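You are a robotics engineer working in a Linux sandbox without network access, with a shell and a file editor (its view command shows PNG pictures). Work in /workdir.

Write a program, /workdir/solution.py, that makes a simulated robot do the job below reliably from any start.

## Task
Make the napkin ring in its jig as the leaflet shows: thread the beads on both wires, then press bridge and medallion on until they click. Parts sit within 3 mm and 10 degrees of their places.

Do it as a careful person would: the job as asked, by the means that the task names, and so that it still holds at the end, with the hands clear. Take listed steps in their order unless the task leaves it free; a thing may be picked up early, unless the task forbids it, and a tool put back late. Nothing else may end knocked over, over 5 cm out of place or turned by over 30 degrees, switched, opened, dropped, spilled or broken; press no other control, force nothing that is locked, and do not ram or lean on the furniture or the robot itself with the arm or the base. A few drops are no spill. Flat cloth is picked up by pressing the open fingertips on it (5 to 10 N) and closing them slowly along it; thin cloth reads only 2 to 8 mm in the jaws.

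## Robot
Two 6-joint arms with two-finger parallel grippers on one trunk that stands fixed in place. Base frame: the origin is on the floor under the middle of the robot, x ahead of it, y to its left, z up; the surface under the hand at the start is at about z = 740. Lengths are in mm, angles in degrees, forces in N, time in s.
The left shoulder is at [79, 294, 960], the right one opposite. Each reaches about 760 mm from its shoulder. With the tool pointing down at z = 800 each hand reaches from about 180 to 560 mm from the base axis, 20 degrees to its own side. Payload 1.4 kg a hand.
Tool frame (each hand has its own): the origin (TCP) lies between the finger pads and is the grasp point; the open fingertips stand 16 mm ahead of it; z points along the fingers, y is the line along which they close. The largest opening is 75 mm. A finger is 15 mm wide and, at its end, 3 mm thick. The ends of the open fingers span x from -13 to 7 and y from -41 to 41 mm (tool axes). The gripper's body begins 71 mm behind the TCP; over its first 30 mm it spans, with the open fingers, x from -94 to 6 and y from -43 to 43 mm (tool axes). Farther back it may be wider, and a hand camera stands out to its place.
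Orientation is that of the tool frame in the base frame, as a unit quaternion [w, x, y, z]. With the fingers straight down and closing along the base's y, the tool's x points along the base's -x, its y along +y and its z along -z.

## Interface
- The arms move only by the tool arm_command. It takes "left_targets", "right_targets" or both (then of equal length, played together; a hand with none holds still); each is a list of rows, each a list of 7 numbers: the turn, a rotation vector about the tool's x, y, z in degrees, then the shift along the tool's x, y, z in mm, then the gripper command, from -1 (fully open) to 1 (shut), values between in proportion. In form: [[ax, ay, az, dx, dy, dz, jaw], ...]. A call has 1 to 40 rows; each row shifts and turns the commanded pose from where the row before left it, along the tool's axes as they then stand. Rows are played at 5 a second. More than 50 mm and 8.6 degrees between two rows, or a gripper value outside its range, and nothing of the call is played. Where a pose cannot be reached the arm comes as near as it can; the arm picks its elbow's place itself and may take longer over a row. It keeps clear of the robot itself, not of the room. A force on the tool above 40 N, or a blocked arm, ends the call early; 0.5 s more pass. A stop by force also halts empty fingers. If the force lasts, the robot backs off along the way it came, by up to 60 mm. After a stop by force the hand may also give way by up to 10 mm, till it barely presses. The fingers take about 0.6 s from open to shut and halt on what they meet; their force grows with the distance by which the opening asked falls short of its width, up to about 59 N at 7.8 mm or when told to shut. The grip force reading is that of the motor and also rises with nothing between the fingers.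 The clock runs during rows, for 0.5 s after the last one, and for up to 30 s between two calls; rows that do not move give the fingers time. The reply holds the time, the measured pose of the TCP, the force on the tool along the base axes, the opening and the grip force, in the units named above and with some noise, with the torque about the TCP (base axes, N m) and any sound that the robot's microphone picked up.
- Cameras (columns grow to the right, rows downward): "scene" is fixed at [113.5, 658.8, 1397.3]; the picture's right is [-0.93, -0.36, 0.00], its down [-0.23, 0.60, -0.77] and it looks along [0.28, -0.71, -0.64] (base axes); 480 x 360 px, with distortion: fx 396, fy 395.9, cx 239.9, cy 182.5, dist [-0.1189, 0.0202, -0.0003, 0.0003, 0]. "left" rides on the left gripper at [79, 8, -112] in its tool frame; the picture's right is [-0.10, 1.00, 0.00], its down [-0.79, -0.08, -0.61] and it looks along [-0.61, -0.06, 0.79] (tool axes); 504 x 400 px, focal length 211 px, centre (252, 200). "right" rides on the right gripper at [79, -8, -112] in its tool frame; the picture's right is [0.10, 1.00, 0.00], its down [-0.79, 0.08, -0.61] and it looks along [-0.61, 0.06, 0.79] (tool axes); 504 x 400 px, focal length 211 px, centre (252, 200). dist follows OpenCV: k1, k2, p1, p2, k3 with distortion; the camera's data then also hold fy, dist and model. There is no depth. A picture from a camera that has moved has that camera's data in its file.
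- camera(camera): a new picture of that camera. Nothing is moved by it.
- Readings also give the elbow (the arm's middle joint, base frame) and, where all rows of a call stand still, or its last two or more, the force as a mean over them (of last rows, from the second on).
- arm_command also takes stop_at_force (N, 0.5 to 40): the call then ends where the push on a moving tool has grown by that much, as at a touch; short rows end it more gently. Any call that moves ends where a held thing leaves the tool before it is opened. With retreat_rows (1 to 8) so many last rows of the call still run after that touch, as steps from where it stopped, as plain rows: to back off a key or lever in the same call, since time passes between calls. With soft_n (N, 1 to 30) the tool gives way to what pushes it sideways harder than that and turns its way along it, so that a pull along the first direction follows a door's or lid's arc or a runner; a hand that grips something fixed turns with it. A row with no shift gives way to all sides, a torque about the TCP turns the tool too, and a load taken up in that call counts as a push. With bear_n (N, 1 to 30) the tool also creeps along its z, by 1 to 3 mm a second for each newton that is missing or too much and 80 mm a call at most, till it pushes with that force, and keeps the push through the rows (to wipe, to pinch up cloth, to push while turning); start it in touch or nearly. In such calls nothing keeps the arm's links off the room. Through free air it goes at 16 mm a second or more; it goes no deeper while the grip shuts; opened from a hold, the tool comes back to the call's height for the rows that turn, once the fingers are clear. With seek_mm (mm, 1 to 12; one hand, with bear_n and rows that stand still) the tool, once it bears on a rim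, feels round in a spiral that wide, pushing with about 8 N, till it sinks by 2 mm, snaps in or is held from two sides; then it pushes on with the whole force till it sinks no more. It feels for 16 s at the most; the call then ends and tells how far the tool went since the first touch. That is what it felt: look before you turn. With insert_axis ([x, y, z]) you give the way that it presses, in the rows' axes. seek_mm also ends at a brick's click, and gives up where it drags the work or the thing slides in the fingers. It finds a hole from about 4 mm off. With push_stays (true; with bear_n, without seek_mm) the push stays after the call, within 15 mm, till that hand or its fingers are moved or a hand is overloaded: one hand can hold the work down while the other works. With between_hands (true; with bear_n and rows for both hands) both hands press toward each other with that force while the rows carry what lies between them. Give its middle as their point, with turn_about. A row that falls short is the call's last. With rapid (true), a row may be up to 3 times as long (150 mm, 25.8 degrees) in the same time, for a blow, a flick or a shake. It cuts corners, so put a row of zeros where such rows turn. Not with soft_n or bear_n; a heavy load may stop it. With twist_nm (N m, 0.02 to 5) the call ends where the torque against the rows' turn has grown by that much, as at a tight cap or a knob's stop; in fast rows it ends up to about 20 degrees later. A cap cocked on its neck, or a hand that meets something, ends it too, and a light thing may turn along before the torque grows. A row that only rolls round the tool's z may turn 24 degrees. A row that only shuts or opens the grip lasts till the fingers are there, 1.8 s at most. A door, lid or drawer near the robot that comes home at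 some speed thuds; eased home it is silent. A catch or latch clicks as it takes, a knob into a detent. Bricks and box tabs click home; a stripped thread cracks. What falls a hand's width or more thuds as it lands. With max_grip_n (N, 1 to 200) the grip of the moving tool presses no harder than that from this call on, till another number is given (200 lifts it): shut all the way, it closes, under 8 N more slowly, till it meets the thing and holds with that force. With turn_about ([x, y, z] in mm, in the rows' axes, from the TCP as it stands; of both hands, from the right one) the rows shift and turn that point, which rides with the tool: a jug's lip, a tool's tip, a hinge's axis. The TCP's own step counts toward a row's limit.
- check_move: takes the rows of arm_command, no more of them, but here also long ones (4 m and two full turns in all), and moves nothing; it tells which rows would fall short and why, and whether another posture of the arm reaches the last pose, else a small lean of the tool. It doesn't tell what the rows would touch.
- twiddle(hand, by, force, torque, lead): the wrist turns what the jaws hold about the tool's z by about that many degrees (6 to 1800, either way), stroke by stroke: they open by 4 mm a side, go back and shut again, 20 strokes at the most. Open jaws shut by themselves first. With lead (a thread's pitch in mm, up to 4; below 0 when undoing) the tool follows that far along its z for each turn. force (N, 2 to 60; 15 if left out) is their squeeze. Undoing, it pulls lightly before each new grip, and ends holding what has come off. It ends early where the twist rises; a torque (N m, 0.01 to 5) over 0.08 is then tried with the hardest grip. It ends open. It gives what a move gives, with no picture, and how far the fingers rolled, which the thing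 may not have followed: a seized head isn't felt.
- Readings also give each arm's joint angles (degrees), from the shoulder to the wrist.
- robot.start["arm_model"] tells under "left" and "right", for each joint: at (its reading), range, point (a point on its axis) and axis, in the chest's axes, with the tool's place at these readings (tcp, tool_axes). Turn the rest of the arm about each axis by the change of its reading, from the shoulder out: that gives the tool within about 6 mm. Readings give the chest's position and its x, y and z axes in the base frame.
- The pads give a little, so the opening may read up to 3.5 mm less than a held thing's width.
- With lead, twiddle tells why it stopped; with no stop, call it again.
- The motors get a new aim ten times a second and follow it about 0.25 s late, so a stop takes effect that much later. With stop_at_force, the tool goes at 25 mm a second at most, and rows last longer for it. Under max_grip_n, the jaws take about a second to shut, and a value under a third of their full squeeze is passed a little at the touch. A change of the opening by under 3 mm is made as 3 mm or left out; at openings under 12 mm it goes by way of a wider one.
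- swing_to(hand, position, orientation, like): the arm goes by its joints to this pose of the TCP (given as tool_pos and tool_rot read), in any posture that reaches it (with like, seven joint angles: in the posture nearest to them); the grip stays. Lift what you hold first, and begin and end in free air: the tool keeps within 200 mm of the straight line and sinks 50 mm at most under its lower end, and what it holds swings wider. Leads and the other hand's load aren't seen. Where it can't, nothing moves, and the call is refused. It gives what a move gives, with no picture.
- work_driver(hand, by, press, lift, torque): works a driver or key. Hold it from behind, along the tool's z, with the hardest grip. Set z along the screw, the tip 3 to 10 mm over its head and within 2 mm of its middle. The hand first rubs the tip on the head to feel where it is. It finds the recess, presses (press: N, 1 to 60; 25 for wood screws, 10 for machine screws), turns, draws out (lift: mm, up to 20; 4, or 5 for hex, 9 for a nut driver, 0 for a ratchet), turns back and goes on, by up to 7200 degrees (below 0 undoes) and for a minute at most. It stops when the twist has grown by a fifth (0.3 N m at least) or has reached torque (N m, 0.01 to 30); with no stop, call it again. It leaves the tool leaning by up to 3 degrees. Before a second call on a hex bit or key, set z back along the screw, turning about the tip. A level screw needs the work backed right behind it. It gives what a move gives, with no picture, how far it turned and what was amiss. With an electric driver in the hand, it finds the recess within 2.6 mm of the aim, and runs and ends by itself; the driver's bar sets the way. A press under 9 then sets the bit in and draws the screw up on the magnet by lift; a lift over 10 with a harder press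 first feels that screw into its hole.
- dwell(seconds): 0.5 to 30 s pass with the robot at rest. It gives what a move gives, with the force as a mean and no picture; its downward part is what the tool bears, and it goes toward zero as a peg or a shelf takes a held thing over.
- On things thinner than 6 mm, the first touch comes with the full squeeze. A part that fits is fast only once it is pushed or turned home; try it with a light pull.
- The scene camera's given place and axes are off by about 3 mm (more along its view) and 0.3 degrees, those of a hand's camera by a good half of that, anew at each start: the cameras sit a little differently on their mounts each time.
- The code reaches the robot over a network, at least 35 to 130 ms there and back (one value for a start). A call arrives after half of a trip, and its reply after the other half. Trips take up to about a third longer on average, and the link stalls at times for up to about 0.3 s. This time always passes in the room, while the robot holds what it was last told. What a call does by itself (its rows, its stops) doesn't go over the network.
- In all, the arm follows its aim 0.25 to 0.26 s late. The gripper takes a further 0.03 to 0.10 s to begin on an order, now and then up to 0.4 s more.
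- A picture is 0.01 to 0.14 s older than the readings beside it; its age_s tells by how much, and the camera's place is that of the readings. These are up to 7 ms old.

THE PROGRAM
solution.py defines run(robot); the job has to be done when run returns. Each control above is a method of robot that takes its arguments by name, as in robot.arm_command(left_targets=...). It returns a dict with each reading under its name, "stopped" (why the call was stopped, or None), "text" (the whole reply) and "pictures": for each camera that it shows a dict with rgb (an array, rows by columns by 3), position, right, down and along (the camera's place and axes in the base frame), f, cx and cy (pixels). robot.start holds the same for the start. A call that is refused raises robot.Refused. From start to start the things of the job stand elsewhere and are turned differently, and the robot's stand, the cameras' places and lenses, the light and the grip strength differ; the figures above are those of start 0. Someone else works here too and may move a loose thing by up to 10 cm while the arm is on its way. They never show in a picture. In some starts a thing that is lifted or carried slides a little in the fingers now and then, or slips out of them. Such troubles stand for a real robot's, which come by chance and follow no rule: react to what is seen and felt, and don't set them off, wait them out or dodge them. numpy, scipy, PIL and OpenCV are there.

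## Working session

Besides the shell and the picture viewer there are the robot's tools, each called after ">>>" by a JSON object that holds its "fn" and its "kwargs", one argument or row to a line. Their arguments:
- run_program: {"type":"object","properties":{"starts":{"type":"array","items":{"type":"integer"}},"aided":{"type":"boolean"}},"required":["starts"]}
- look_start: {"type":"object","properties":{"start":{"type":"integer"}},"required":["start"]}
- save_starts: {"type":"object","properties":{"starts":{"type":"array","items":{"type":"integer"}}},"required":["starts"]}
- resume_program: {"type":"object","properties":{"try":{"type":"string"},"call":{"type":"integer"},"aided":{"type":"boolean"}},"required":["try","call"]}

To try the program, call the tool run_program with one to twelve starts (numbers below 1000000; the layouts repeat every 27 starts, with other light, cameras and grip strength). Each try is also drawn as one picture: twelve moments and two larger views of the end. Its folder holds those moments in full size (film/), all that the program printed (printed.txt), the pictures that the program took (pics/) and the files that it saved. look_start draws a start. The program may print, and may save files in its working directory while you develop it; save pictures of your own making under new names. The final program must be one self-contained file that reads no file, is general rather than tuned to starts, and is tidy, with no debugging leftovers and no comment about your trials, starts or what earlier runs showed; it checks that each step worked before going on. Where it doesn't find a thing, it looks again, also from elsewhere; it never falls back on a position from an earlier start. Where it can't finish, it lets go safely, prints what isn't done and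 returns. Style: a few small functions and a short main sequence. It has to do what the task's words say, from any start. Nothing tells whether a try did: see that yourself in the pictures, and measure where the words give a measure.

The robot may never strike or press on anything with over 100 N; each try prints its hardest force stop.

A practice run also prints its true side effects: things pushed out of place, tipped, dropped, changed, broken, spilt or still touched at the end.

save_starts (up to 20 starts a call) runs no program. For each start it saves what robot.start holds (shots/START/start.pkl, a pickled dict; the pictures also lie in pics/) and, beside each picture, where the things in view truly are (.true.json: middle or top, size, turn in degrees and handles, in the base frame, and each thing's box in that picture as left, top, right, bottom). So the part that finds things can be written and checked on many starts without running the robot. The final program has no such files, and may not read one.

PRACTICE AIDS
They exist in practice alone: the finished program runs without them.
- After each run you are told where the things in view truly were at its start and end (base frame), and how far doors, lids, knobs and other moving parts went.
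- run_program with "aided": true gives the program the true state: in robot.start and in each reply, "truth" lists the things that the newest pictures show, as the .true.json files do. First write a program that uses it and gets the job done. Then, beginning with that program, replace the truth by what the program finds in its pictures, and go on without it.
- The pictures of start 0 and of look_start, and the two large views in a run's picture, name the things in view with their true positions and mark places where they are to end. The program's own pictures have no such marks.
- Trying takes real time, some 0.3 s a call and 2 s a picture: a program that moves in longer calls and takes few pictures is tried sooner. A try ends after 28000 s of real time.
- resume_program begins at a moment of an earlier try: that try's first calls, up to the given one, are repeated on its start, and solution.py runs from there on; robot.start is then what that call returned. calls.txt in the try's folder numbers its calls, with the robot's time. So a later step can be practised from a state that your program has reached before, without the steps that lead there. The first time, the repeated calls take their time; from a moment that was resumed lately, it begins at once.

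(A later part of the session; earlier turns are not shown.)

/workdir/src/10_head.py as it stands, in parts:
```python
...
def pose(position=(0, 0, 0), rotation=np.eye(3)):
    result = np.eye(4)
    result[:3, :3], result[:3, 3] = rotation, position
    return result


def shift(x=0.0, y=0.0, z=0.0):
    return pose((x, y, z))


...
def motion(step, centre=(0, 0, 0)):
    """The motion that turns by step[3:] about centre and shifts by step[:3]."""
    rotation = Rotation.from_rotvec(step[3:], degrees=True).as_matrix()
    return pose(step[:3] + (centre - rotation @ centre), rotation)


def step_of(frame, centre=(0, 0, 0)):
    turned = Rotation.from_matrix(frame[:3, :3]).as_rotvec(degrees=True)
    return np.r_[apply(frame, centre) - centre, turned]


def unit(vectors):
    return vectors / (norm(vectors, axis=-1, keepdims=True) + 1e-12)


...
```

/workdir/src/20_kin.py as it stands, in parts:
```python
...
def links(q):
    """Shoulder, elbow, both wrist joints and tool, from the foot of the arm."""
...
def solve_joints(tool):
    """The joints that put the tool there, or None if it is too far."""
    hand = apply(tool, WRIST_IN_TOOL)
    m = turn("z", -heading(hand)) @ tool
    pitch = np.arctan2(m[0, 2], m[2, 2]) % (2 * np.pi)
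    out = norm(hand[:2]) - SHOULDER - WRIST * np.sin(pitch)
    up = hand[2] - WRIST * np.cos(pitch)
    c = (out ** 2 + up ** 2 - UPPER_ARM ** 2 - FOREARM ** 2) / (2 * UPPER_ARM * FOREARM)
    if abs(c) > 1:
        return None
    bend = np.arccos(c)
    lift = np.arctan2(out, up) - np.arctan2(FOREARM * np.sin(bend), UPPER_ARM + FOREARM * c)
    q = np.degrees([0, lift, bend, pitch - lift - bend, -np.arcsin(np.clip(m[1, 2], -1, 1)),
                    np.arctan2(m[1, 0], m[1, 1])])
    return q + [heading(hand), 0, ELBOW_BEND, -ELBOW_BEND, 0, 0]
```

```bash
cd /workdir && cat solution.py && cat dev/edge.py && cat dev/view.py
```

```text
import numpy as np, pickle, time, cv2
from scipy.spatial.transform import Rotation as Rot
np.set_printoptions(precision=1, suppress=True, linewidth=200)
def rot_of(q): return Rot.from_quat([q[1],q[2],q[3],q[0]]).as_matrix()
DOWN=np.diag([-1.,1,-1])
def Rz(a): return Rot.from_euler('z',a,degrees=True).as_matrix()
def Ry(a): return Rot.from_euler('y',a,degrees=True).as_matrix()
def Rx(a): return Rot.from_euler('x',a,degrees=True).as_matrix()
def rv(R): return Rot.from_matrix(R).as_rotvec(degrees=True)
def rm(v): return Rot.from_rotvec(v,degrees=True).as_matrix()
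SIGN={'left':-1,'right':1}
WRIST=np.array([-44.,0,-166.3])
def base_of(h): return np.array([60.,-300*SIGN[h],960])
def joints_of(r,h):
    q=r[h+'_joint angles'];s=SIGN[h]
    return np.array([s*q[0],q[1],q[3],q[4],s*(q[5]-90),s*q[6]])
def fk(h,a,full=False):
    Z=Rz(a[0]);p0=base_of(h);p1=p0+Z@[20,0,0]
    p2=p1+Z@Ry(a[1])@[0,0,264];p3=p2+Z@Ry(a[1]+a[2]-13.76)@[0,0,252.25]
    F=Z@Ry(a[1]+a[2]+a[3]);p4=p3+F@[0,0,74];R=F@Rx(a[4])@Rz(a[5])
    p=p4-R@WRIST
    if full: return p,R,np.array([p0,p1,p2,p3,p4,p4]),np.array([Z[:,2],Z[:,1],Z[:,1],Z[:,1],F[:,0],R[:,2]])
    return p,R
def ik(h,p,R):
    w=p+R@WRIST-base_of(h);psi=np.degrees(np.arctan2(w[1],w[0]))
    phi,b,r=Rot.from_matrix(Rz(-psi)@R).as_euler('YXZ',degrees=True);phi%=360
    u=np.hypot(w[0],w[1])-20-74*np.sin(np.radians(phi));v=w[2]-74*np.cos(np.radians(phi))
    c=(u*u+v*v-264**2-252.25**2)/(2*264*252.25)
    if abs(c)>1: return None
    e=np.arccos(c);q2=np.degrees(np.arctan2(u,v)-np.arctan2(252.25*np.sin(e),264+252.25*c));q4=np.degrees(e)+13.76
    a=np.array([psi,q2,q4,phi-q2-q4,b,r])
    if q4<28 or q4>170 or abs(a[3])>85 or abs(b)>85 or abs(r)>115: return None
    return a
def aim(yaw,pitch,lean=0): return Rz(yaw)@Ry(-pitch)@Rx(lean)@DOWN
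def radial(h,p):
    d=np.array(p)-base_of(h);return np.degrees(np.arctan2(d[1],d[0]))
class Rig:
    def __init__(s,robot):
        s.robot=robot;s.r=robot.start;s.jaw={'left':-1,'right':-1};s.log=[]
    def pose(s,h): return np.array(s.r[h+'_tool_pos']),rot_of(s.r[h+'_tool_rot'])
    def send(s,h,rows,**k):
        s.r=s.robot.arm_command(**{h+'_targets':[[float(x) for x in r] for r in rows]},**k);return s.r
    def rows(s,h,poses):
        p,R=s.pose(h);out=[]
        for p1,R1 in poses:
            out.append([*rv(R.T@R1),*(R.T@(p1-p)),s.jaw[h]]);p,R=p1,R1
        return out
    def line(s,h,p1,R1=None,step=30,**k):
        p,R=s.pose(h);R1=R if R1 is None else R1;p1=np.array(p1,float);v=rv(R.T@R1)
        n=int(max(1,np.ceil(np.linalg.norm(p1-p)/step),np.ceil(np.linalg.norm(v)/6)))
        return s.send(h,s.rows(h,[(p+(p1-p)*t,R@rm(v*t)) for t in np.arange(1,n+1)/n]),**k)
    def go(s,h,p1,R1):
        p1=np.array(p1,float);a1=ik(h,p1,R1)
        if a1 is None: print('unreachable',h,p1);return False
        a0=joints_of(s.r,h);p,R=s.pose(h)
        n=int(max(1,np.ceil(np.linalg.norm(p1-p)/30),np.ceil(np.abs(a1-a0).sum()/12),np.ceil(np.linalg.norm(rv(R.T@R1))/5)))
        rows=s.rows(h,[fk(h,a0+(a1-a0)*t) for t in np.arange(1,n+1)/n])
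        for i in range(0,n,40): s.send(h,rows[i:i+40])
        if np.linalg.norm(s.pose(h)[0]-p1)>3: s.line(h,p1,R1)
        return True
    def grip(s,h,jaw,**k):
        s.jaw[h]=jaw;return s.send(h,[[0]*6+[jaw]]*2,**k)
    def snap(s,h,tag=''):
        c=s.robot.camera(camera=h);s.log.append(dict(hand=h,tag=tag,pic=c['pictures'][h],truth=c.get('truth'),r={k:v for k,v in s.r.items() if k not in('pictures','text')}));return c
    def save(s): pickle.dump(s.log,open('log.pkl','wb'))


# ================= dev only
import pickle, traceback, builtins, time as _time
np.set_printoptions(precision=2, suppress=True, linewidth=220)
_LOG = []
_TXT = []
def note(*a):
    _TXT.append('[%d/%d] ' % (_N[0], _N[1]) + ' '.join(str(x) for x in a))
_N = [0, 0]
class Proxy:
    def __init__(s, robot):
        s._r = robot; s.start = robot.start; s.Refused = robot.Refused; s.truth = robot.start.get('truth')
        _LOG.append(('start', {}, {k: v for k, v in robot.start.items()}))
    def __getattr__(s, name):
        f = getattr(s._r, name)
        def call(**k):
            r = f(**k); d = {a: b for a, b in r.items() if a != 'pictures'}
            _N[1] += 1
            if name == 'camera':
                d['pictures'] = {c: {a: b for a, b in p.items() if a != 'rgb'} for c, p in r['pictures'].items()}; s.truth = r.get('truth')
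            else:
                _N[0] += 1
                if r.get('stopped') or 'sound' in r['text']: note(name, 'STOP', r.get('stopped'), [l for l in r['text'].split('\n') if 'sound' in l])
            _LOG.append((name, k, d)); return r
        return call
def run(robot):
    try: main(Proxy(robot))
    except Exception: note(traceback.format_exc()); print(traceback.format_exc()[-600:])
    pickle.dump(_LOG, open('log.pkl', 'wb')); open('notes.txt', 'w').write('\n'.join(_TXT) + '\n')
def main(robot):
    g=Rig(robot)
    for h in SIGN: g.go(h,[300,-SIGN[h]*330,950],aim(0,0))
    fr=None
    for h in SIGN:
        s=-SIGN[h]
        g.go(h,[430,s*60,940],aim(-s*20,15));c=g.snap(h)
        fr=fr or [t for t in c['truth'] if 'frame' in t['name']][0]['centre']
        for d,yaw,pitch in [((-130,s*90,160),-s*10,-5),((-20,s*30,150),-s*75,10),((50,s*110,150),-s*10,25)]:
            p=np.array([fr[0],fr[1],740.])+d
            while ik(h,p,aim(yaw,pitch)) is None and pitch<50: pitch+=5
            if g.go(h,p,aim(yaw,pitch)): g.snap(h)
        g.go(h,[300,s*330,950],aim(0,0))
import sys; sys.path.insert(0,'dev')
from t2 import *
F=210.9;CC=np.array([251.5,199.5])
def pj(c,C,P):
    x=(P-c)@C;return x[...,:2]/x[...,2:]*F+CC
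def sample(img,u): return cv2.remap(img,u[...,0].astype(np.float32),u[...,1].astype(np.float32),cv2.INTER_LINEAR,borderMode=cv2.BORDER_REPLICATE)
def seg(a,b,step=4):
    a,b=np.array(a,float),np.array(b,float);n=max(2,int(np.linalg.norm(b-a)/step));t=(np.arange(n)[:,None]+.5)/n
    return a+(b-a)*t,np.tile((b-a)/np.linalg.norm(b-a),(n,1))
# params: jig hx,hy,h ; left hx,y0,y1 ; right hx,y0,y1 ; board h; bar hx,hy,z; wire y, wire top
D0=np.array([30,60,16, 118,102,198, 85,-197,-103, 10, 4.5,37,16.5, 30,79.])
def model(D,c,cnt=None):
    out=[]
    def add(a,b,n,kind,sg,key):
        P,T=seg(a,b) if cnt is None or key not in cnt else (lambda t:(np.array(a,float)+(np.array(b,float)-a)*t,np.tile((np.array(b,float)-a)/np.linalg.norm(np.array(b,float)-a),(len(t),1))))((np.arange(cnt[key])[:,None]+.5)/cnt[key])
        if cnt is not None: cnt[key]=len(P)
        out.append(np.c_[P,T,np.tile([*n,kind,sg],(len(P),1))])
    for bi,(x0,x1,y0,y1,h) in enumerate([(-D[0],D[0],-D[1],D[1],D[2]),(-D[3],D[3],D[4],D[5],D[9]),(-D[6],D[6],D[7],D[8],D[9])]):
        for ei,(a,b,n) in enumerate([((x0,y0),(x0,y1),(-1,0)),((x1,y0),(x1,y1),(1,0)),((x0,y0),(x1,y0),(0,-1)),((x0,y1),(x1,y1),(0,1))]):
            near=(c[:2]-a)@n
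            if bi==0:
                if near<0: add((*a,h),(*b,h),(*n,0),0,1,(bi,ei,0))
                elif near*h/np.linalg.norm(c-(*a,0))**2*F>3:
                    add((*a,0),(*b,0),(*n,0),1,1,(bi,ei,1));add((*a,h),(*b,h),(*n,0),2,-1,(bi,ei,2))
            else: add((*a,h),(*b,h),(*n,0),3 if near<0 else 4,-1,(bi,ei,0))
    for s in (-1,1):
        add((s*D[10],-D[11]+2,D[12]),(s*D[10],D[11]-2,D[12]),(s,0,0),5,-1,('bar',s))
        add((0,s*D[13],22),(0,s*D[13],D[14]-3),(0,1,0) if abs(c[0])>abs(c[1]-s*30) else (1,0,0),6,0,('w',s))
    return np.concatenate(out)
def feats(rgb):
    f=rgb.astype(np.float32);L=np.log(cv2.GaussianBlur(f,(0,0),.6)+8)
    lum=cv2.GaussianBlur(f[...,0]+f[...,1],(0,0),.6);gb=L[...,1]-L[...,2]
    own=np.zeros(lum.shape,np.uint8);own[205:]=1;own[160:205,150:203]=1;own[155:205,300:360]=1
    return lum,gb,own
def find(ft,c,C,M,reach):
    lum,gb,own=ft;P,T,N=M[:,:3],M[:,3:6],M[:,6:9];u=pj(c,C,P);t=pj(c,C,P+T)-u;t/=np.linalg.norm(t,axis=1)[:,None];n=t[:,::-1]*[1,-1]
    n*=np.sign(np.sum((pj(c,C,P+N)-u)*n,1))[:,None]
    s=np.arange(-reach-3,reach+3.01,.5);U=u[:,None]+n[:,None]*s[:,None]
    pl=sum(sample(lum,U+k*t[:,None]) for k in (-1.5,0,1.5))/3;pg=sum(sample(gb,U+k*t[:,None]) for k in (-1.5,0,1.5))/3
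    g=(pl[:,8:-4]-pl[:,4:-8])*M[:,10:11]/(pl[:,6:-6].mean(1)[:,None]+20)
    w=M[:,9]==6;g[w]=(pg[:,5:-7]+pg[:,6:-6]+pg[:,7:-5])[w]/3-(pg[:,12:]+pg[:,:-12])[w]/2
    k=g[:,1:-1].argmax(1)+1;i=np.arange(len(k));a,b,d=g[i,k-1],g[i,k],g[i,k+1]
    off=s[6:-6][k]+.5*np.clip((a-d)/(2*(a-2*b+d)-1e-9),-1,1)
    ok=(b>.05)&(b>=a)&(b>=d)&(((P-c)@C)[:,2]>20)&(u>3).all(1)&(u<[500,396]).all(1)&(sample(own,u[None])[0]==0)
    return u+n*off[:,None],n,ok,b
def moved(c,C,x): return c+x[:3],rm(x[3:6])@C
def pnp(ft,c,C,D,reaches=(12,8,5,3,2.5)):
    for reach in reaches:
        M=model(D,c);U,n,ok,b=find(ft,c,C,M,reach);M,U,n=M[ok],U[ok],n[ok]
        f=least_squares(lambda x:np.r_[np.sum((pj(*moved(c,C,x),M[:,:3])-U)*n,1),x[:3]*.03,x[3:]*.1],np.zeros(6),loss='cauchy',f_scale=max(.3,reach/8))
        c,C=moved(c,C,f.x)
    return c,C,f.fun[:-6],M
import sys
from PIL import Image, ImageDraw
# usage: view.py out scale cols [crop x0,y0,x1,y1 (after rotation) or -] files...
out,scale,cols,crop=sys.argv[1],float(sys.argv[2]),int(sys.argv[3]),sys.argv[4]
ims=[]
for f in sys.argv[5:]:
    im=Image.open(f).convert('RGB')
    if 'scene' not in f and 'film' not in f: im=im.rotate(180)
    if crop!='-': im=im.crop([int(v) for v in crop.split(',')])
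    im=im.resize((int(im.width*scale),int(im.height*scale)),Image.BICUBIC)
    ImageDraw.Draw(im).text((3,3),f.split('/')[-1],fill=(255,255,0))
    ims.append(im)
w=max(i.width for i in ims);h=max(i.height for i in ims)
W=Image.new('RGB',(w*min(cols,len(ims)),h*((len(ims)+cols-1)//cols)))
for k,i in enumerate(ims): W.paste(i,(w*(k%cols),h*(k//cols)))
W.save(out)
```

```bash
cd /workdir && python dev/view.py v/a.png 1 4 - runs/008_start3/pics/00[1-8]_*.png && ls runs/008_start3 runs/008_start3/pics && cat dev/t2b.py && python -c "
import pickle
L=pickle.load(open('runs/008_start3/log.pkl','rb'))
for t in L[0][2]['truth']: print(t)
print(L[1][2]['text'])
"
```

```text
runs/008_start3:
calls.txt
film
film.png
log.pkl
notes.txt
pics
printed.txt
solution.py

runs/008_start3/pics:
000_left.json
000_left.png
000_right.json
000_right.png
000_scene.json
000_scene.png
005_left.json
005_left.png
008_left.json
008_left.png
011_left.json
011_left.png
014_left.json
014_left.png
018_right.json
018_right.png
021_right.json
021_right.png
023_right.json
023_right.png
026_right.json
026_right.png
import sys; sys.path.insert(0,'dev')
from t2 import *
def blobs(rgb):
    L=np.log(cv2.GaussianBlur(rgb.astype(np.float32),(0,0),.7)+8)
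    br=L[...,2]-L[...,0];gr=L[...,1]-L[...,0]
    w=np.median(br[:200]),np.median(gr[:200]);lum=L[...,1]-np.median(L[:200,:,1])
    m=((br-w[0]>0.35)&(lum>-.1))|(br-w[0]>0.95)|(gr-w[1]>.5)&(gr-br>.15)
    n,lab,st,c=cv2.connectedComponentsWithStats(m.astype(np.uint8))
    out=[]
    for i in range(1,n):
        x,y,ww,hh,a=st[i]
        if 30<a<1500 and x>0 and y>0 and x+ww<504 and y+hh<400 and a>.62*ww*hh and .6<ww/hh<1.6:
            cs,_=cv2.findContours((lab==i).astype(np.uint8),cv2.RETR_EXTERNAL,cv2.CHAIN_APPROX_NONE)
            M=cv2.moments(cv2.convexHull(cs[0]));out.append([M['m10']/M['m00']+.5,M['m01']/M['m00']+.5])
    return np.array(out).reshape(-1,2)
for s in [0,7,11]:
    L=pickle.load(open(f'runs/005_start{s}/log.pkl','rb'))
    for h in SIGN:
        E=[e for e in L if e['hand']==h];T=[torq(h,joints_of(e['r'],h)) for e in E]
        B=[blobs(e['pic']['rgb']) for e in E];PP=[np.array([t['centre'] for t in e['truth'] if 'bead' in t['name'] and 'gold' not in t['name']]).reshape(-1,3) for e in E]
        x=np.zeros(24)
        for mode,gate in [(0,25),(0,12),(0,6),(0,4),(1,4),(2,4)]:
            dqf=lambda x,t:x[:6]+(x[12:18]*t if mode>0 else 0)+(x[18:24]*np.tanh(t/0.03) if mode>1 else 0)
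            O=[]
            for e,b,P,t in zip(E,B,PP,T):
                if len(b)==0 or len(P)==0: O.append(([],[]));continue
                D=np.linalg.norm(proj(*pose(e,dqf(x,t),x[6:12]),P)[:,None]-b,axis=2);k=D.min(1)<gate
                O.append((P[k],b[D.argmin(1)[k]]))
            def res(x):
                out=[(proj(*pose(e,dqf(x,t),x[6:12]),P)-U).ravel() for e,(P,U),t in zip(E,O,T) if len(P)]
                return np.r_[np.concatenate(out),x[6:9]/1.5*.5,x[9:12]/.2*.5,x[12:]*.1,x[:6]*.05]
            f=least_squares(res,x,loss='cauchy',f_scale=gate/4);x=f.x
            if gate==4: print(s,h,mode,len(f.fun),'med %.2f p80 %.2f'%tuple(np.percentile(np.abs(f.fun[:-24]),[50,80])),f.x[:6],f.x[6:12],f.x[12:18] if mode else '',f.x[18:] if mode>1 else '')
{'name': 'white bead', 'centre': [482.0, 257.0, 757.0], 'size': [17.0, 17.0, 14.0], 'yaw': 92.0, 'tilt': 0, 'foot_top_z': [750.0, 764.0]}
{'name': 'white bead', 'centre': [608.0, 130.0, 747.0], 'size': [17.0, 17.0, 14.0], 'yaw': 32.0, 'tilt': 0, 'foot_top_z': [740.0, 754.0]}
{'name': 'blue bead', 'centre': [532.0, 189.0, 748.0], 'size': [17.0, 17.0, 14.0], 'yaw': -167.0, 'tilt': 116, 'foot_top_z': [735.0, 761.0]}
{'name': 'blue bead', 'centre': [330.0, -4.0, 747.0], 'size': [17.0, 17.0, 14.0], 'yaw': 146.0, 'tilt': 0, 'foot_top_z': [740.0, 754.0]}
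{'name': 'white bead', 'centre': [324.0, 186.0, 747.0], 'size': [17.0, 17.0, 14.0], 'yaw': -37.0, 'tilt': 0, 'foot_top_z': [740.0, 754.0]}
{'name': 'white bead', 'centre': [550.0, 124.0, 747.0], 'size': [17.0, 17.0, 14.0], 'yaw': -48.0, 'tilt': 0, 'foot_top_z': [740.0, 754.0]}
{'name': 'gold bead', 'centre': [374.0, 177.0, 745.0], 'size': [15.0, 15.0, 11.0], 'yaw': -71.0, 'tilt': 0, 'foot_top_z': [740.0, 751.0]}
{'name': 'gold bead', 'centre': [404.0, 63.0, 745.0], 'size': [15.0, 15.0, 11.0], 'yaw': 143.0, 'tilt': 0, 'foot_top_z': [740.0, 751.0]}
{'name': 'brass bridge', 'centre': [324.0, 69.0, 746.0], 'size': [72.0, 12.0, 16.0], 'yaw': 48.0, 'tilt': 90, 'foot_top_z': [740.0, 752.0]}
{'name': 'jar medallion', 'centre': [564.0, -90.0, 755.0], 'size': [56.0, 56.0, 12.0], 'yaw': -56.0, 'tilt': 34, 'foot_top_z': [728.0, 782.0]}
{'name': 'green bead', 'centre': [427.0, 226.0, 757.0], 'size': [17.0, 17.0, 14.0], 'yaw': 180.0, 'tilt': 0, 'foot_top_z': [750.0, 764.0]}
{'name': 'green bead', 'centre': [523.0, 274.0, 757.0], 'size': [17.0, 17.0, 14.0], 'yaw': 180.0, 'tilt': 0, 'foot_top_z': [750.0, 764.0]}
{'name': 'brass ring frame', 'centre': [475.0, 100.0, 785.0], 'size': [74.0, 9.0, 69.0], 'yaw': -90.0, 'tilt': 0, 'foot_top_z': [750.0, 819.0]}
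{'name': 'small roof', 'centre': [570.0, 453.0, 762.0], 'size': [104.0, 104.0, 45.0], 'yaw': -95.0, 'tilt': 0, 'foot_top_z': [740.0, 785.0]}
{'name': 'drip pan', 'centre': [548.0, -265.0, 758.0], 'size': [52.0, 52.0, 13.0], 'yaw': 180.0, 'tilt': 0, 'foot_top_z': [752.0, 765.0]}
{'name': 'upper storey', 'centre': [685.0, 464.0, 765.0], 'size': [42.0, 42.0, 50.0], 'yaw': -98.0, 'tilt': 0, 'foot_top_z': [740.0, 790.0]}
time: 1.4
left_tool_pos: [299.2, 330.8, 949.9]
left_tool_rot: [-0.003, 0.001, 1.0, 0.001]
left_ft_force: [2.6, 0.1, 1.0]
left_torque: [-0.03, 0.0, 0.0]
left_opening: 75.0
left_grip_force: 0.2
left_joint angles: [-6.1, 3.5, 0.0, 108.0, 68.8, 90.2, -6.2]
left_elbow: [96.2, 304.1, 1224.1]
right_tool_pos: [272.9, -18.7, 969.0]
right_tool_rot: [0.001, -0.001, 1.0, 0.004]
right_ft_force: [0.2, 0.0, 0.3]
right_torque: [0.01, -0.01, 0.02]
right_opening: 75.0
right_grip_force: 0.1
right_joint angles: [47.5, 23.9, 0.0, 78.0, 77.7, 89.7, 47.4]
right_elbow: [146.1, -206.0, 1201.1]
left joints allow a turn about the tool's z of: [120.0, -130.0]
chest position: [-0.1, 0.1, 960.0]
chest axes: [[1.0, 0.0, 0.0], [0.0, 1.0, 0.0], [0.0, 0.0, 1.0]]
```

View /workdir/v/a.png

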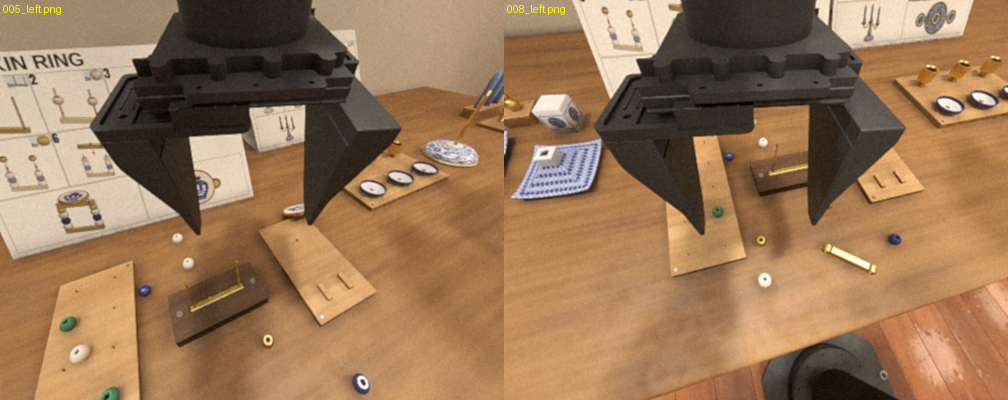

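```bash
cd /workdir && python dev/view.py v/a.png 0.9 3 - $(ls runs/008_start3/pics/*.png | grep -v 000_ | tail -6)
```

```text
(no output)
```

View /workdir/v/a.png

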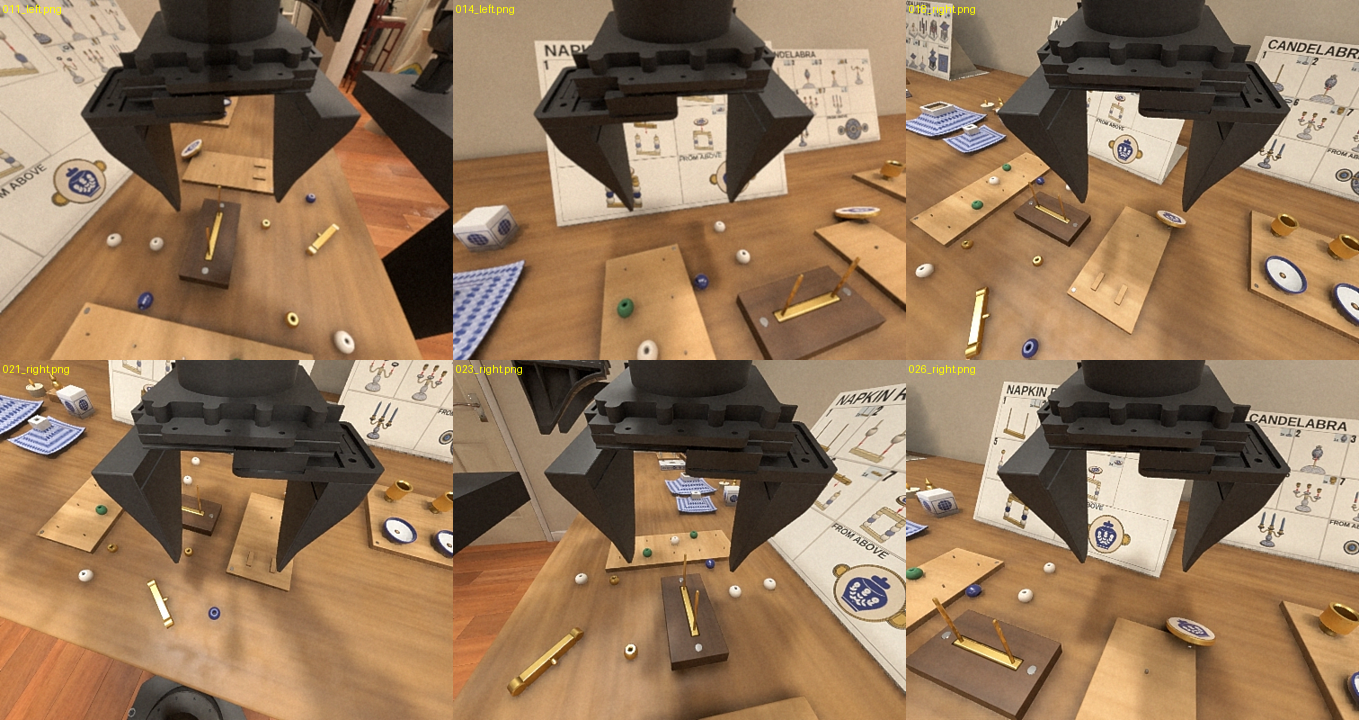

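```bash
cd /workdir && cat > dev/mk.sh <<'E'
#!/bin/bash
# usage: dev/mk.sh [dev main file]   (no argument: final program; "log": final main with logging)
cd /workdir
python - "$@" <<'P'
import sys,glob
t='\n\n'.join(open(f).read().strip('\n')+'\n' for f in sorted(glob.glob('src/*.py')))
open('dev/lib.py','w').write(t)
if len(sys.argv)>1:
    t+=open('dev/tail_log.py').read()
    for f in sys.argv[1:]:
        if f!='log': t+='\n'+open(f).read()
open('solution.py','w').write(t)
P
E
chmod +x dev/mk.sh
cat > /tmp/a.py <<'E'
import pickle,numpy as np
from scipy.spatial.transform import Rotation as R
np.set_printoptions(precision=3,suppress=True,linewidth=200)
for h in ('left','right'):
    A=[]
    for s in range(27):
        S=pickle.load(open(f'shots/{s}/start.pkl','rb'));p=S['pictures'][h];q=S[h+'_tool_rot'];T=R.from_quat([*q[1:],q[0]]).as_matrix()
        C=np.column_stack([p[k] for k in('right','down','along')])
        A.append(np.r_[T.T@(np.array(p['position'])-S[h+'_tool_pos']),R.from_matrix(T.T@C).as_rotvec(degrees=True),p['f'],p['cx'],p['cy'],'dist' in p])
    A=np.array(A);print(h,A.mean(0),A.std(0))
print({k:v for k,v in p.items() if k!='rgb'},S['right_tool_rot'],S['right_tool_pos'],S['right_joint angles'])
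E
python /tmp/a.py; python dev/view.py v/a.png 4 1 100,110,410,250 runs/008_start3/pics/008_left.png runs/008_start3/pics/021_right.png
```

```text
left [  78.957    8.136 -112.027  -28.431  -31.353   91.765  210.9    252.     200.       0.   ] [0.919 0.959 0.218 0.074 0.056 0.063 0.    0.    0.    0.   ]
right [  78.892   -7.48  -110.96   -30.541  -27.728   81.114  210.9    252.     200.       0.   ] [0.519 0.561 0.264 0.069 0.064 0.06  0.    0.    0.    0.   ]
{'position': array([ 257.9, -213.1, 1079.6]), 'right': array([-0.101,  0.995, -0.001]), 'down': array([0.785, 0.08 , 0.615]), 'along': array([ 0.612,  0.061, -0.789]), 'f': 210.9, 'cx': 252.0, 'cy': 200.0, 'age_s': 0.022} [0.001, -0.001, 1.0, -0.001] [337.7, -205.7, 968.7] [16.4, 13.8, 0.0, 91.7, 74.5, 90.1, 16.3]
```

View /workdir/v/a.png

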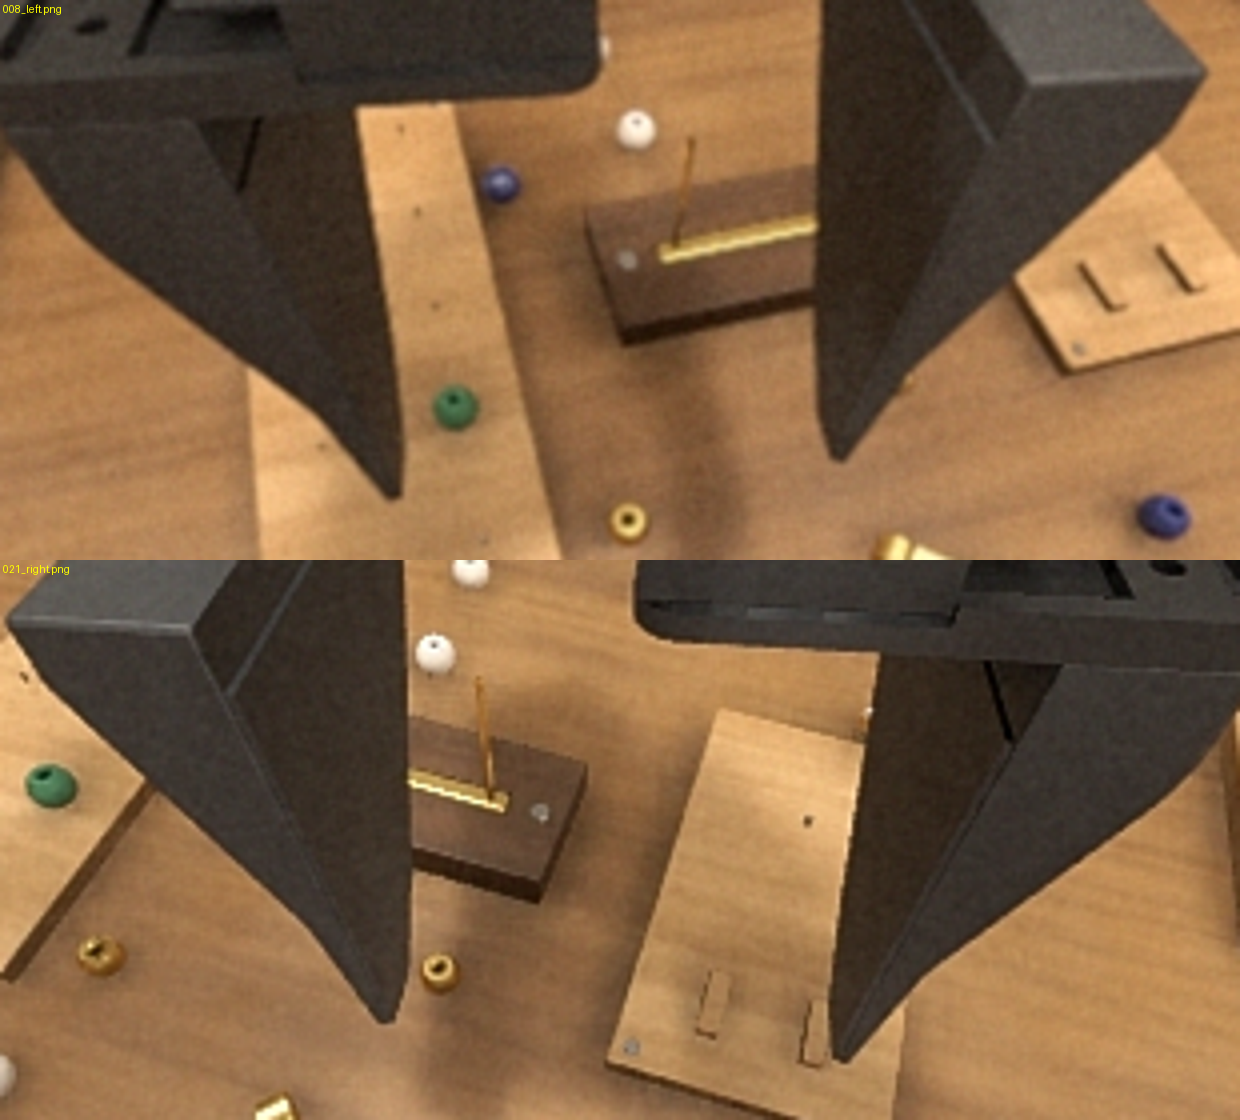

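```bash
cd /workdir && python - <<'E'
import re
s=open('src/20_kin.py').read()
s=s.replace('''    """The joints that put the tool there, or None if it is too far."""''','''    """The joints that put the tool there; the elbow is straight if it is too far."""''')
s=s.replace('''    if abs(c) > 1:
        return None
    bend = np.arccos(c)
''','''    c = np.clip(c, -1, 1)
    bend = np.arccos(c)
''')
open('src/20_kin.py','w').write(s)
E
cat > src/30_picture.py <<'E'
# ---------------------------------------------------------------- pictures

class Picture:
    """A hand camera's picture. Its pose and what the hand hides are set by the arm."""

    def __init__(self, shot):
        self.rgb = cv2.GaussianBlur(shot["rgb"].astype(np.float32), (0, 0), 0.6)
        self.log = np.log(self.rgb + 8)
        self.light = self.rgb[..., 0] + self.rgb[..., 1]
        self.focal = shot["f"]
        self.middle = np.array([shot["cx"], shot["cy"]]) - 0.5
        self.size = np.array(self.light.shape[::-1])
        self.hidden = np.zeros(self.light.shape, np.uint8)
        self.pose = np.eye(4)

    @property
    def eye(self):
        return self.pose[:3, 3]

    def depth(self, points):
        return (points - self.eye) @ self.pose[:3, 2]

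    def project(self, points):
        local = (points - self.eye) @ self.pose[:3, :3]
        return local[..., :2] / np.maximum(local[..., 2:], 1.0) * self.focal + self.middle

    def rays(self, pixels):
        flat = (pixels - self.middle) / self.focal
        return unit(flat @ self.pose[:3, :2].T + self.pose[:3, 2])

    def on_level(self, pixels, z):
        rays = self.rays(pixels)
        return self.eye + rays * (z - self.eye[2]) / np.minimum(rays[..., 2:], -1e-3)

    def shows(self, points):
        pixels = self.project(points)
        inside = ((pixels > 3) & (pixels < self.size - 4)).all(-1) & (self.depth(points) > 20)
        return inside & (sample(self.hidden, pixels) == 0)

    def hide(self, corners, margin=2):
        ahead = corners[self.depth(corners) > 5]
        if len(ahead) > 2:
            hull = cv2.convexHull(np.round(self.project(ahead)).astype(np.int32))
            cv2.fillConvexPoly(self.hidden, hull, 1)
            cv2.polylines(self.hidden, [hull], True, 1, 2 * margin + 1)


def sample(image, pixels):
    flat = np.asarray(pixels, np.float32).reshape(-1, 2)
    padded = np.zeros((len(flat) // 512 + 1, 512, 2), np.float32)
    padded.reshape(-1, 2)[:len(flat)] = flat
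    values = cv2.remap(image, padded, None, cv2.INTER_LINEAR, borderMode=cv2.BORDER_REPLICATE)
    return values.reshape(-1, *image.shape[2:])[:len(flat)].reshape(pixels.shape[:-1] + image.shape[2:])


def peaks(score):
    """Place (between the columns) and height of each row's highest peak; 0 at its ends."""
    k = score[:, 1:-1].argmax(1) + 1
    before, top, after = (score[np.arange(len(k)), k + i] for i in (-1, 0, 1))
    place = k + np.clip((before - after) / (2 * (before - 2 * top + after) - 1e-9), -1, 1)
    return place, top * (top >= np.maximum(before, after))


def edge(start, end, outward, kind, spacing=4.0):
    """Rows of point, direction, outward and kind (1 or -1: brighter or darker out; 0: a wire)."""
    start, end = np.array(start, float), np.array(end, float)
    count = max(2, int(norm(end - start) / spacing))
    points = start + (end - start) * (np.arange(count)[:, None] + 0.5) / count
    return np.c_[points, np.tile([*unit(end - start), *outward, kind], (count, 1))]


def match_edges(picture, edges, reach):
    """Where the picture has the edges: their points, the pixels found and the normals."""
    edges = edges[picture.shows(edges[:, :3])]
    points, kind = edges[:, :3], edges[:, 9:]
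    pixels = picture.project(points)
    along = unit(picture.project(points + edges[:, 3:6]) - pixels)
    across = along[:, ::-1] * [1, -1]
    across *= np.sign(np.sum((picture.project(points + edges[:, 6:9]) - pixels) * across, 1))[:, None]
    steps = np.arange(-reach - 3, reach + 3.1, 0.5)
    grid = pixels[:, None] + across[:, None] * steps[:, None] + np.multiply.outer([-1.5, 0, 1.5], along)[:, :, None]
    light = sample(picture.light, grid).mean(0)
    yellow = sample(picture.log[..., 1] - picture.log[..., 2], grid).mean(0)
    slope = kind * (light[:, 8:-4] - light[:, 4:-8]) / (light.mean(1, keepdims=True) + 20)
    ridge = (yellow[:, 5:-7] + yellow[:, 6:-6] + yellow[:, 7:-5]) / 3 - (yellow[:, 12:] + yellow[:, :-12]) / 2
    place, strength = peaks(np.where(kind == 0, ridge, slope))
    found = pixels + across * (0.5 * place - reach)[:, None]
    good = strength > 0.05
    return points[good], found[good], across[good], len(edges)


def fit_camera(picture, edges_from, spread, reaches):
    """Move the camera so that the edges match, given the spread of its pose.

    Returns the step taken, the spread that is left and the share of edges that match.
    """
    start, step, left, share = picture.pose, np.zeros(6), spread, 0.0
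    for reach in reaches:
        points, found, across, count = match_edges(picture, edges_from(picture.eye), reach)
        if len(points) < 12:
            break
        for _ in range(3):
            pixels = picture.project(points)
            miss = np.sum((found - pixels) * across, 1)
            normal = np.c_[across, -np.sum((pixels - picture.middle) * across, 1) / picture.focal]
            normal = normal @ picture.pose[:3, :3].T * picture.focal / picture.depth(points)[:, None]
            slopes = -np.c_[normal, np.radians(np.cross(points - picture.eye, normal))]
            weights = 1 / (1 + (miss / max(0.3, reach / 8)) ** 2) ** 1.5 / 0.6 ** 2
            left = inv(inv(spread) + slopes.T * weights @ slopes)
            step = left @ (slopes.T * weights @ (miss + slopes @ step))
            picture.pose = motion(step, start[:3, 3]) @ start
        share = np.sum(abs(miss) < 0.5) / max(count, 40)
    return step, left, share


def jig_edges(eye):
    """The edges of jig, boards and frame as they look from there."""
    rows = []
    for box in [JIG, *BOARDS]:
        x0, x1, y0, y1, top = box
        for a, b, out in [((x0, y0), (x0, y1), (-1, 0, 0)), ((x1, y0), (x1, y1), (1, 0, 0)),
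                          ((x0, y0), (x1, y0), (0, -1, 0)), ((x0, y1), (x1, y1), (0, 1, 0))]:
            facing = (eye - (*a, 0)) @ out
            if box is not JIG:
                rows.append(edge((*a, top - BOARD_CHAMFER), (*b, top - BOARD_CHAMFER), out, -1))
            elif facing < 0:
                rows.append(edge((*a, top), (*b, top), out, 1))
            elif facing * top / norm(eye - (*a, 0)) ** 2 > 0.015:
                rows += [edge((*a, 0), (*b, 0), out, 1), edge((*a, top), (*b, top), out, -1)]
    for y in WIRE_Y:
        out = unit(np.cross(eye - (0, y, 0), UP))
        rows.append(edge((0, y, JIG[4] + 6), (0, y, WIRE_TOP - 3), out, 0))
    return np.concatenate(rows)
E
dev/mk.sh
cat > dev/off.py <<'E'
import sys,pickle,glob; sys.path.insert(0,'/workdir/dev')
from lib import *
from PIL import Image
np.set_printoptions(precision=2,suppress=True,linewidth=200)
def load(run):
    """list of (side, shot, last reply, truth) and start"""
    L=pickle.load(open(run+'/log.pkl','rb'));out=[]
    if isinstance(L[0],dict):
        s=int(run.split('start')[1]);S=pickle.load(open(f'/workdir/shots/{s}/start.pkl','rb'))
        return [(e['hand'],e['pic'],e['r'],e['truth']) for e in L],S
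    files=iter(f for f in sorted(glob.glob(run+'/pics/*.png'),key=lambda f:int(f.split('/')[-1].split('_')[0])) if '/000_' not in f);last=L[0][2]
    for name,k,d in L[1:]:
        if name=='camera':
            p=dict(d['pictures'][k['camera']]);p['file']=next(files);p['rgb']=np.array(Image.open(p['file']).convert('RGB'));out.append((k['camera'],p,last,d.get('truth')))
        elif 'left_tool_pos' in d: last=d
    return out,L[0][2]
def rd(r,h):
    q=r[h+'_tool_rot'];return pose(r[h+'_tool_pos'],Rotation.from_quat([*q[1:],q[0]]).as_matrix())
def cam(p): return pose(p['position'],Rotation.from_matrix(np.column_stack([p[k] for k in('right','down','along')])).as_matrix())
E
cat > /tmp/a.py <<'E'
import sys; sys.path.insert(0,'/workdir/dev')
from off import *
for run in sorted(glob.glob('runs/008_*'))[:4]:
    P,S=load(run)
    for h in('left','right'):
        M0=inv(rd(S,h))@cam(S['pictures'][h])
        print(run,h,M0[:3,3],np.array([(inv(rd(r,h))@cam(p))[:3,3] for s,p,r,t in P if s==h]).ravel())
        s=1 if h=='right' else -1
        for sd,p,r,t in P[:1]:
            q=r[h+'_joint angles'];T=inv(shift(60,-300*s,960))@rd(r,h);print('   ',solve_joints(T)-[s*q[0],q[1],q[3],q[4],s*(q[5]-90),s*q[6]],step_of(inv(links(solve_joints(T))[-1])@T))
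E
python /tmp/a.py
```

```text
runs/008_start1 left [  80.66    7.91 -112.09] [  80.11    7.38 -112.23   80.4     7.44 -112.21   79.42    6.72 -112.27   80.46    7.75 -112.24]
    [ 0.    0.03  0.04 -0.01  0.07  0.06] [-0. -0. -0.  0. -0. -0.]
runs/008_start1 right [  79.68   -7.66 -110.89] [  80.39   -7.5  -110.64   79.44   -7.22 -111.13   79.73   -7.2  -111.04   80.39   -7.41 -111.38]
    [-0.01  0.08 -0.01  0.04  0.04  0.01] [ 0.  0.  0.  0. -0.  0.]
runs/008_start10 left [  79.06    9.14 -111.78] [  79.21    8.87 -112.15   78.81    8.82 -112.08   79.79    8.   -112.03   79.32    9.1  -112.07]
    [-0.01 -0.08  0.15 -0.07  0.01  0.01] [-0. -0.  0.  0. -0.  0.]
runs/008_start10 right [  78.55   -7.26 -111.16] [  78.86   -7.08 -111.16   78.27   -6.73 -111.01   78.12   -7.79 -111.1    79.1    -7.24 -111.02]
    [ 0.04  0.05 -0.07  0.02 -0.03  0.07] [-0.  0.  0. -0.  0.  0.]
runs/008_start12 left [  78.04    8.54 -111.74] [  78.43    8.87 -112.11   78.23    8.36 -111.97   79.47    9.18 -112.07   78.49    8.77 -111.77]
    [ 0.01  0.05 -0.01  0.01 -0.01  0.02] [-0. -0.  0.  0. -0.  0.]
runs/008_start12 right [  78.49   -7.08 -111.  ] [  78.91   -7.89 -110.97   78.52   -7.39 -111.14   79.72   -8.51 -110.86   79.31   -7.63 -110.81]
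    [ 0.06  0.02 -0.04  0.03  0.04  0.09] [-0. -0.  0.  0. -0.  0.]
runs/008_start13 left [  78.41    9.15 -111.87] [  78.97    8.89 -112.14   78.51    9.2  -111.82   80.36    8.19 -112.59   78.92    9.35 -111.97]
    [ 0.06 -0.04  0.08 -0.09  0.03  0.12] [-0. -0. -0.  0. -0. -0.]
runs/008_start13 right [  78.74   -6.9  -110.77] [  79.26   -7.37 -109.86   78.3    -7.1  -111.     78.37   -8.22 -110.7    79.27   -7.39 -110.44]
    [-0.01  0.06 -0.03  0.01  0.04  0.  ] [-0.  0.  0. -0. -0.  0.]
```

```bash
cd /workdir && cat > /tmp/a.py <<'E'
import sys; sys.path.insert(0,'/workdir/dev')
from off import *
from scipy.optimize import least_squares
M0={'left':motion(np.array([78.96,8.14,-112.03,-28.431,-31.353,91.765])),'right':motion(np.array([78.89,-7.48,-110.96,-30.541,-27.728,81.114]))}
ZS=[16,1,-12,-41]
def model(D,op):
    t=D[:4];zt=D[4];xb=D[5:8];R=[]
    for s in(-1,1):
        y=s*op/2
        for i,(a,b) in enumerate([(0,1),(1,2),(2,3)]):
            R.append((np.array([6.5,y+s*t[a],ZS[a]]),np.array([6.5,y+s*t[b],ZS[b]]),(0,s,0),[6,6,12][i]))
        R.append((np.array([6.5,y,zt]),np.array([xb[0],y,zt]),(0,-s,1),3))
        R.append((np.array([xb[0],y,zt]),np.array([xb[1],y,1]),(-1,0,1),6))
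        R.append((np.array([xb[1],y,1]),np.array([xb[2],y,-21]),(-1,0,1),10))
    return np.concatenate([np.c_[a+(b-a)*(np.arange(n)[:,None]+.7)/(n+.4),np.tile([*unit(b-a),*o,1],(n,1))] for a,b,o,n in R])
data=[]
for run in sorted(glob.glob('runs/008_*'))+sorted(glob.glob('runs/005_*'))+['runs/007_start0']:
    P,S=load(run)
    for h in('left','right'):
        Q=[(p,r[h+'_opening']) for s,p,r,t in P if s==h and r[h+'_opening']>10]
        if '007' not in run: Q=Q[:5]
        if Q: data.append((run,h,[(Picture(p),o) for p,o in Q]))
for s in range(27):
    S=pickle.load(open(f'shots/{s}/start.pkl','rb'))
    for h in('left','right'): data.append((f's{s}',h,[(Picture(S['pictures'][h]),75.)]))
D=np.array([2.7,5.4,8,20,16,-7,-20,-40.]);X=np.zeros((len(data),6))
for reach in (5,3,2,2):
    O=[]
    for (run,h,Q),x in zip(data,X):
        o=[]
        for pic,op in Q:
            pic.pose=motion(x,M0[h][:3,3])@M0[h];E=model(D,op);pts,found,across,n=match_edges(pic,E,reach)
            idx=[np.argmin(norm(E[:,:3]-p,axis=1)) for p in pts];o.append((idx,found,across))
        O.append(o)
    def res1(D,x,k):
        run,h,Q=data[k];out=[]
        for (pic,op),(idx,found,across) in zip(Q,O[k]):
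            pic.pose=motion(x,M0[h][:3,3])@M0[h];out.append(np.sum((pic.project(model(D,op)[idx,:3])-found)*across,1))
        return np.r_[np.concatenate(out),x[:3]/1.5*.3,x[3:]/.17*.3]
    for it in range(2):
        A=np.zeros((8,8));b=np.zeros(8);keep=[]
        for k in range(len(data)):
            z=np.r_[D,X[k]];r=res1(D,X[k],k);J=np.array([(res1(*np.split(z+e*1e-3,[8]),k)-r)/1e-3 for e in np.eye(14)]).T
            w=1/(1+(r/.3)**2);w[-6:]=1;H=J.T*w@J;g=J.T*w@r;Hi=inv(H[8:,8:]);A+=H[:8,:8]-H[:8,8:]@Hi@H[8:,:8];b+=g[:8]-H[:8,8:]@Hi@g[8:];keep.append((Hi,H[8:,:8],g[8:],r))
        d=-np.linalg.solve(A+np.eye(8)*1e-3,b);D+=d
        for k,(Hi,Hx,g,r) in enumerate(keep): X[k]-=Hi@(g+Hx@d)
    print(reach,D,np.median(np.abs(np.concatenate([k[3][:-6] for k in keep]))))
for h in M0: 
    Y=X[[d[1]==h for d in data]];print(h,Y.mean(0),Y.std(0))
for d,x in zip(data,X):
    if d[0] in('s0','s1','s3','s7') or d[0].endswith(('start0','start1','start3','start7')): print(d[0],d[1],x)
E=model(D,75);acc=[[] for _ in E]
for k,(run,h,Q) in enumerate(data):
    r=keep[k][3];i=0
    for idx,f,a in O[k]:
        for j in idx: acc[j].append(r[i]);i+=1
print(np.array([np.median(a) if a else np.nan for a in acc]).reshape(2,-1))
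E
time python /tmp/a.py
```

```text
5 [  2.09   4.83   7.2   19.37  15.38  -5.23 -17.27 -30.83] 0.2153395522237913
3 [  1.89   4.67   6.98  19.13  15.54  -5.02 -17.84 -31.61] 0.07782986691287058
2 [  1.83   4.63   6.93  19.07  15.55  -5.07 -17.89 -31.87] 0.07732965883252894
2 [  1.82   4.62   6.91  19.06  15.54  -5.1  -17.88 -31.93] 0.07908355976353926
left [-0.52 -0.34  0.37  0.02  0.04  0.06] [1.34 0.91 1.45 0.08 0.13 0.07]
right [-0.19 -0.48  0.07 -0.02 -0.02 -0.09] [1.44 1.15 1.56 0.09 0.08 0.08]
runs/008_start1 left [-0.11 -0.61 -0.04  0.03 -0.03  0.22]
runs/008_start1 right [ 2.87  0.43 -1.77 -0.1  -0.02 -0.2 ]
runs/008_start3 left [-0.54  1.05 -1.   -0.06  0.01  0.11]
runs/008_start3 right [-1.75  0.34  0.21 -0.21 -0.15 -0.06]
runs/005_start0 left [-0.94  0.21  0.82  0.12 -0.18  0.1 ]
runs/005_start0 right [-1.38  0.16  0.87  0.08 -0.01 -0.23]
runs/005_start7 left [ 0.86 -0.45  0.55  0.15  0.09  0.18]
runs/005_start7 right [ 1.95  0.78 -1.55 -0.06 -0.16 -0.25]
runs/007_start0 left [-0.96 -0.34  0.89 -0.   -0.25 -0.08]
runs/007_start0 right [-1.38  0.48  0.97  0.14 -0.09 -0.11]
s0 left [-1.   -0.07  0.74  0.08 -0.14 -0.02]
s0 right [-1.28  0.44  0.9   0.11 -0.05 -0.1 ]
s1 left [-0.25 -0.95  0.13 -0.03 -0.01  0.11]
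s1 right [ 2.75  0.72 -1.66 -0.06 -0.01 -0.08]
s3 left [-0.44  0.82 -1.07 -0.13 -0.06  0.03]
s3 right [-1.78  0.55  0.16 -0.18 -0.12  0.02]
s7 left [ 0.92 -0.92  0.58  0.05  0.05  0.03]
s7 right [ 1.83  1.12 -1.76 -0.01 -0.05 -0.13]
[[ 0.11 -0.03 -0.03 -0.02 -0.01  0.02  0.03  0.03  0.03  0.02  0.02 -0.04  0.01  0.01  0.02  0.01 -0.    0.01  0.    0.02 -0.   -0.01 -0.01 -0.02  0.04 -0.06 -0.05 -0.01 -0.   -0.    0.   -0.03
  -0.06 -0.01 -0.    0.03  0.02  0.04  0.07  0.07  0.09  0.08  0.11]
 [ 0.12 -0.06 -0.07 -0.04 -0.02  0.   -0.   -0.   -0.   -0.01 -0.   -0.06 -0.02  0.01  0.01  0.01  0.    0.   -0.01 -0.02 -0.01 -0.01  0.01 -0.    0.11 -0.05 -0.02 -0.03 -0.03 -0.03 -0.05 -0.04
  -0.06 -0.02 -0.01  0.    0.01 -0.01 -0.    0.03  0.04  0.08  0.07]]
real	0m9.385s
user	0m8.176s
sys	0m1.267s
```

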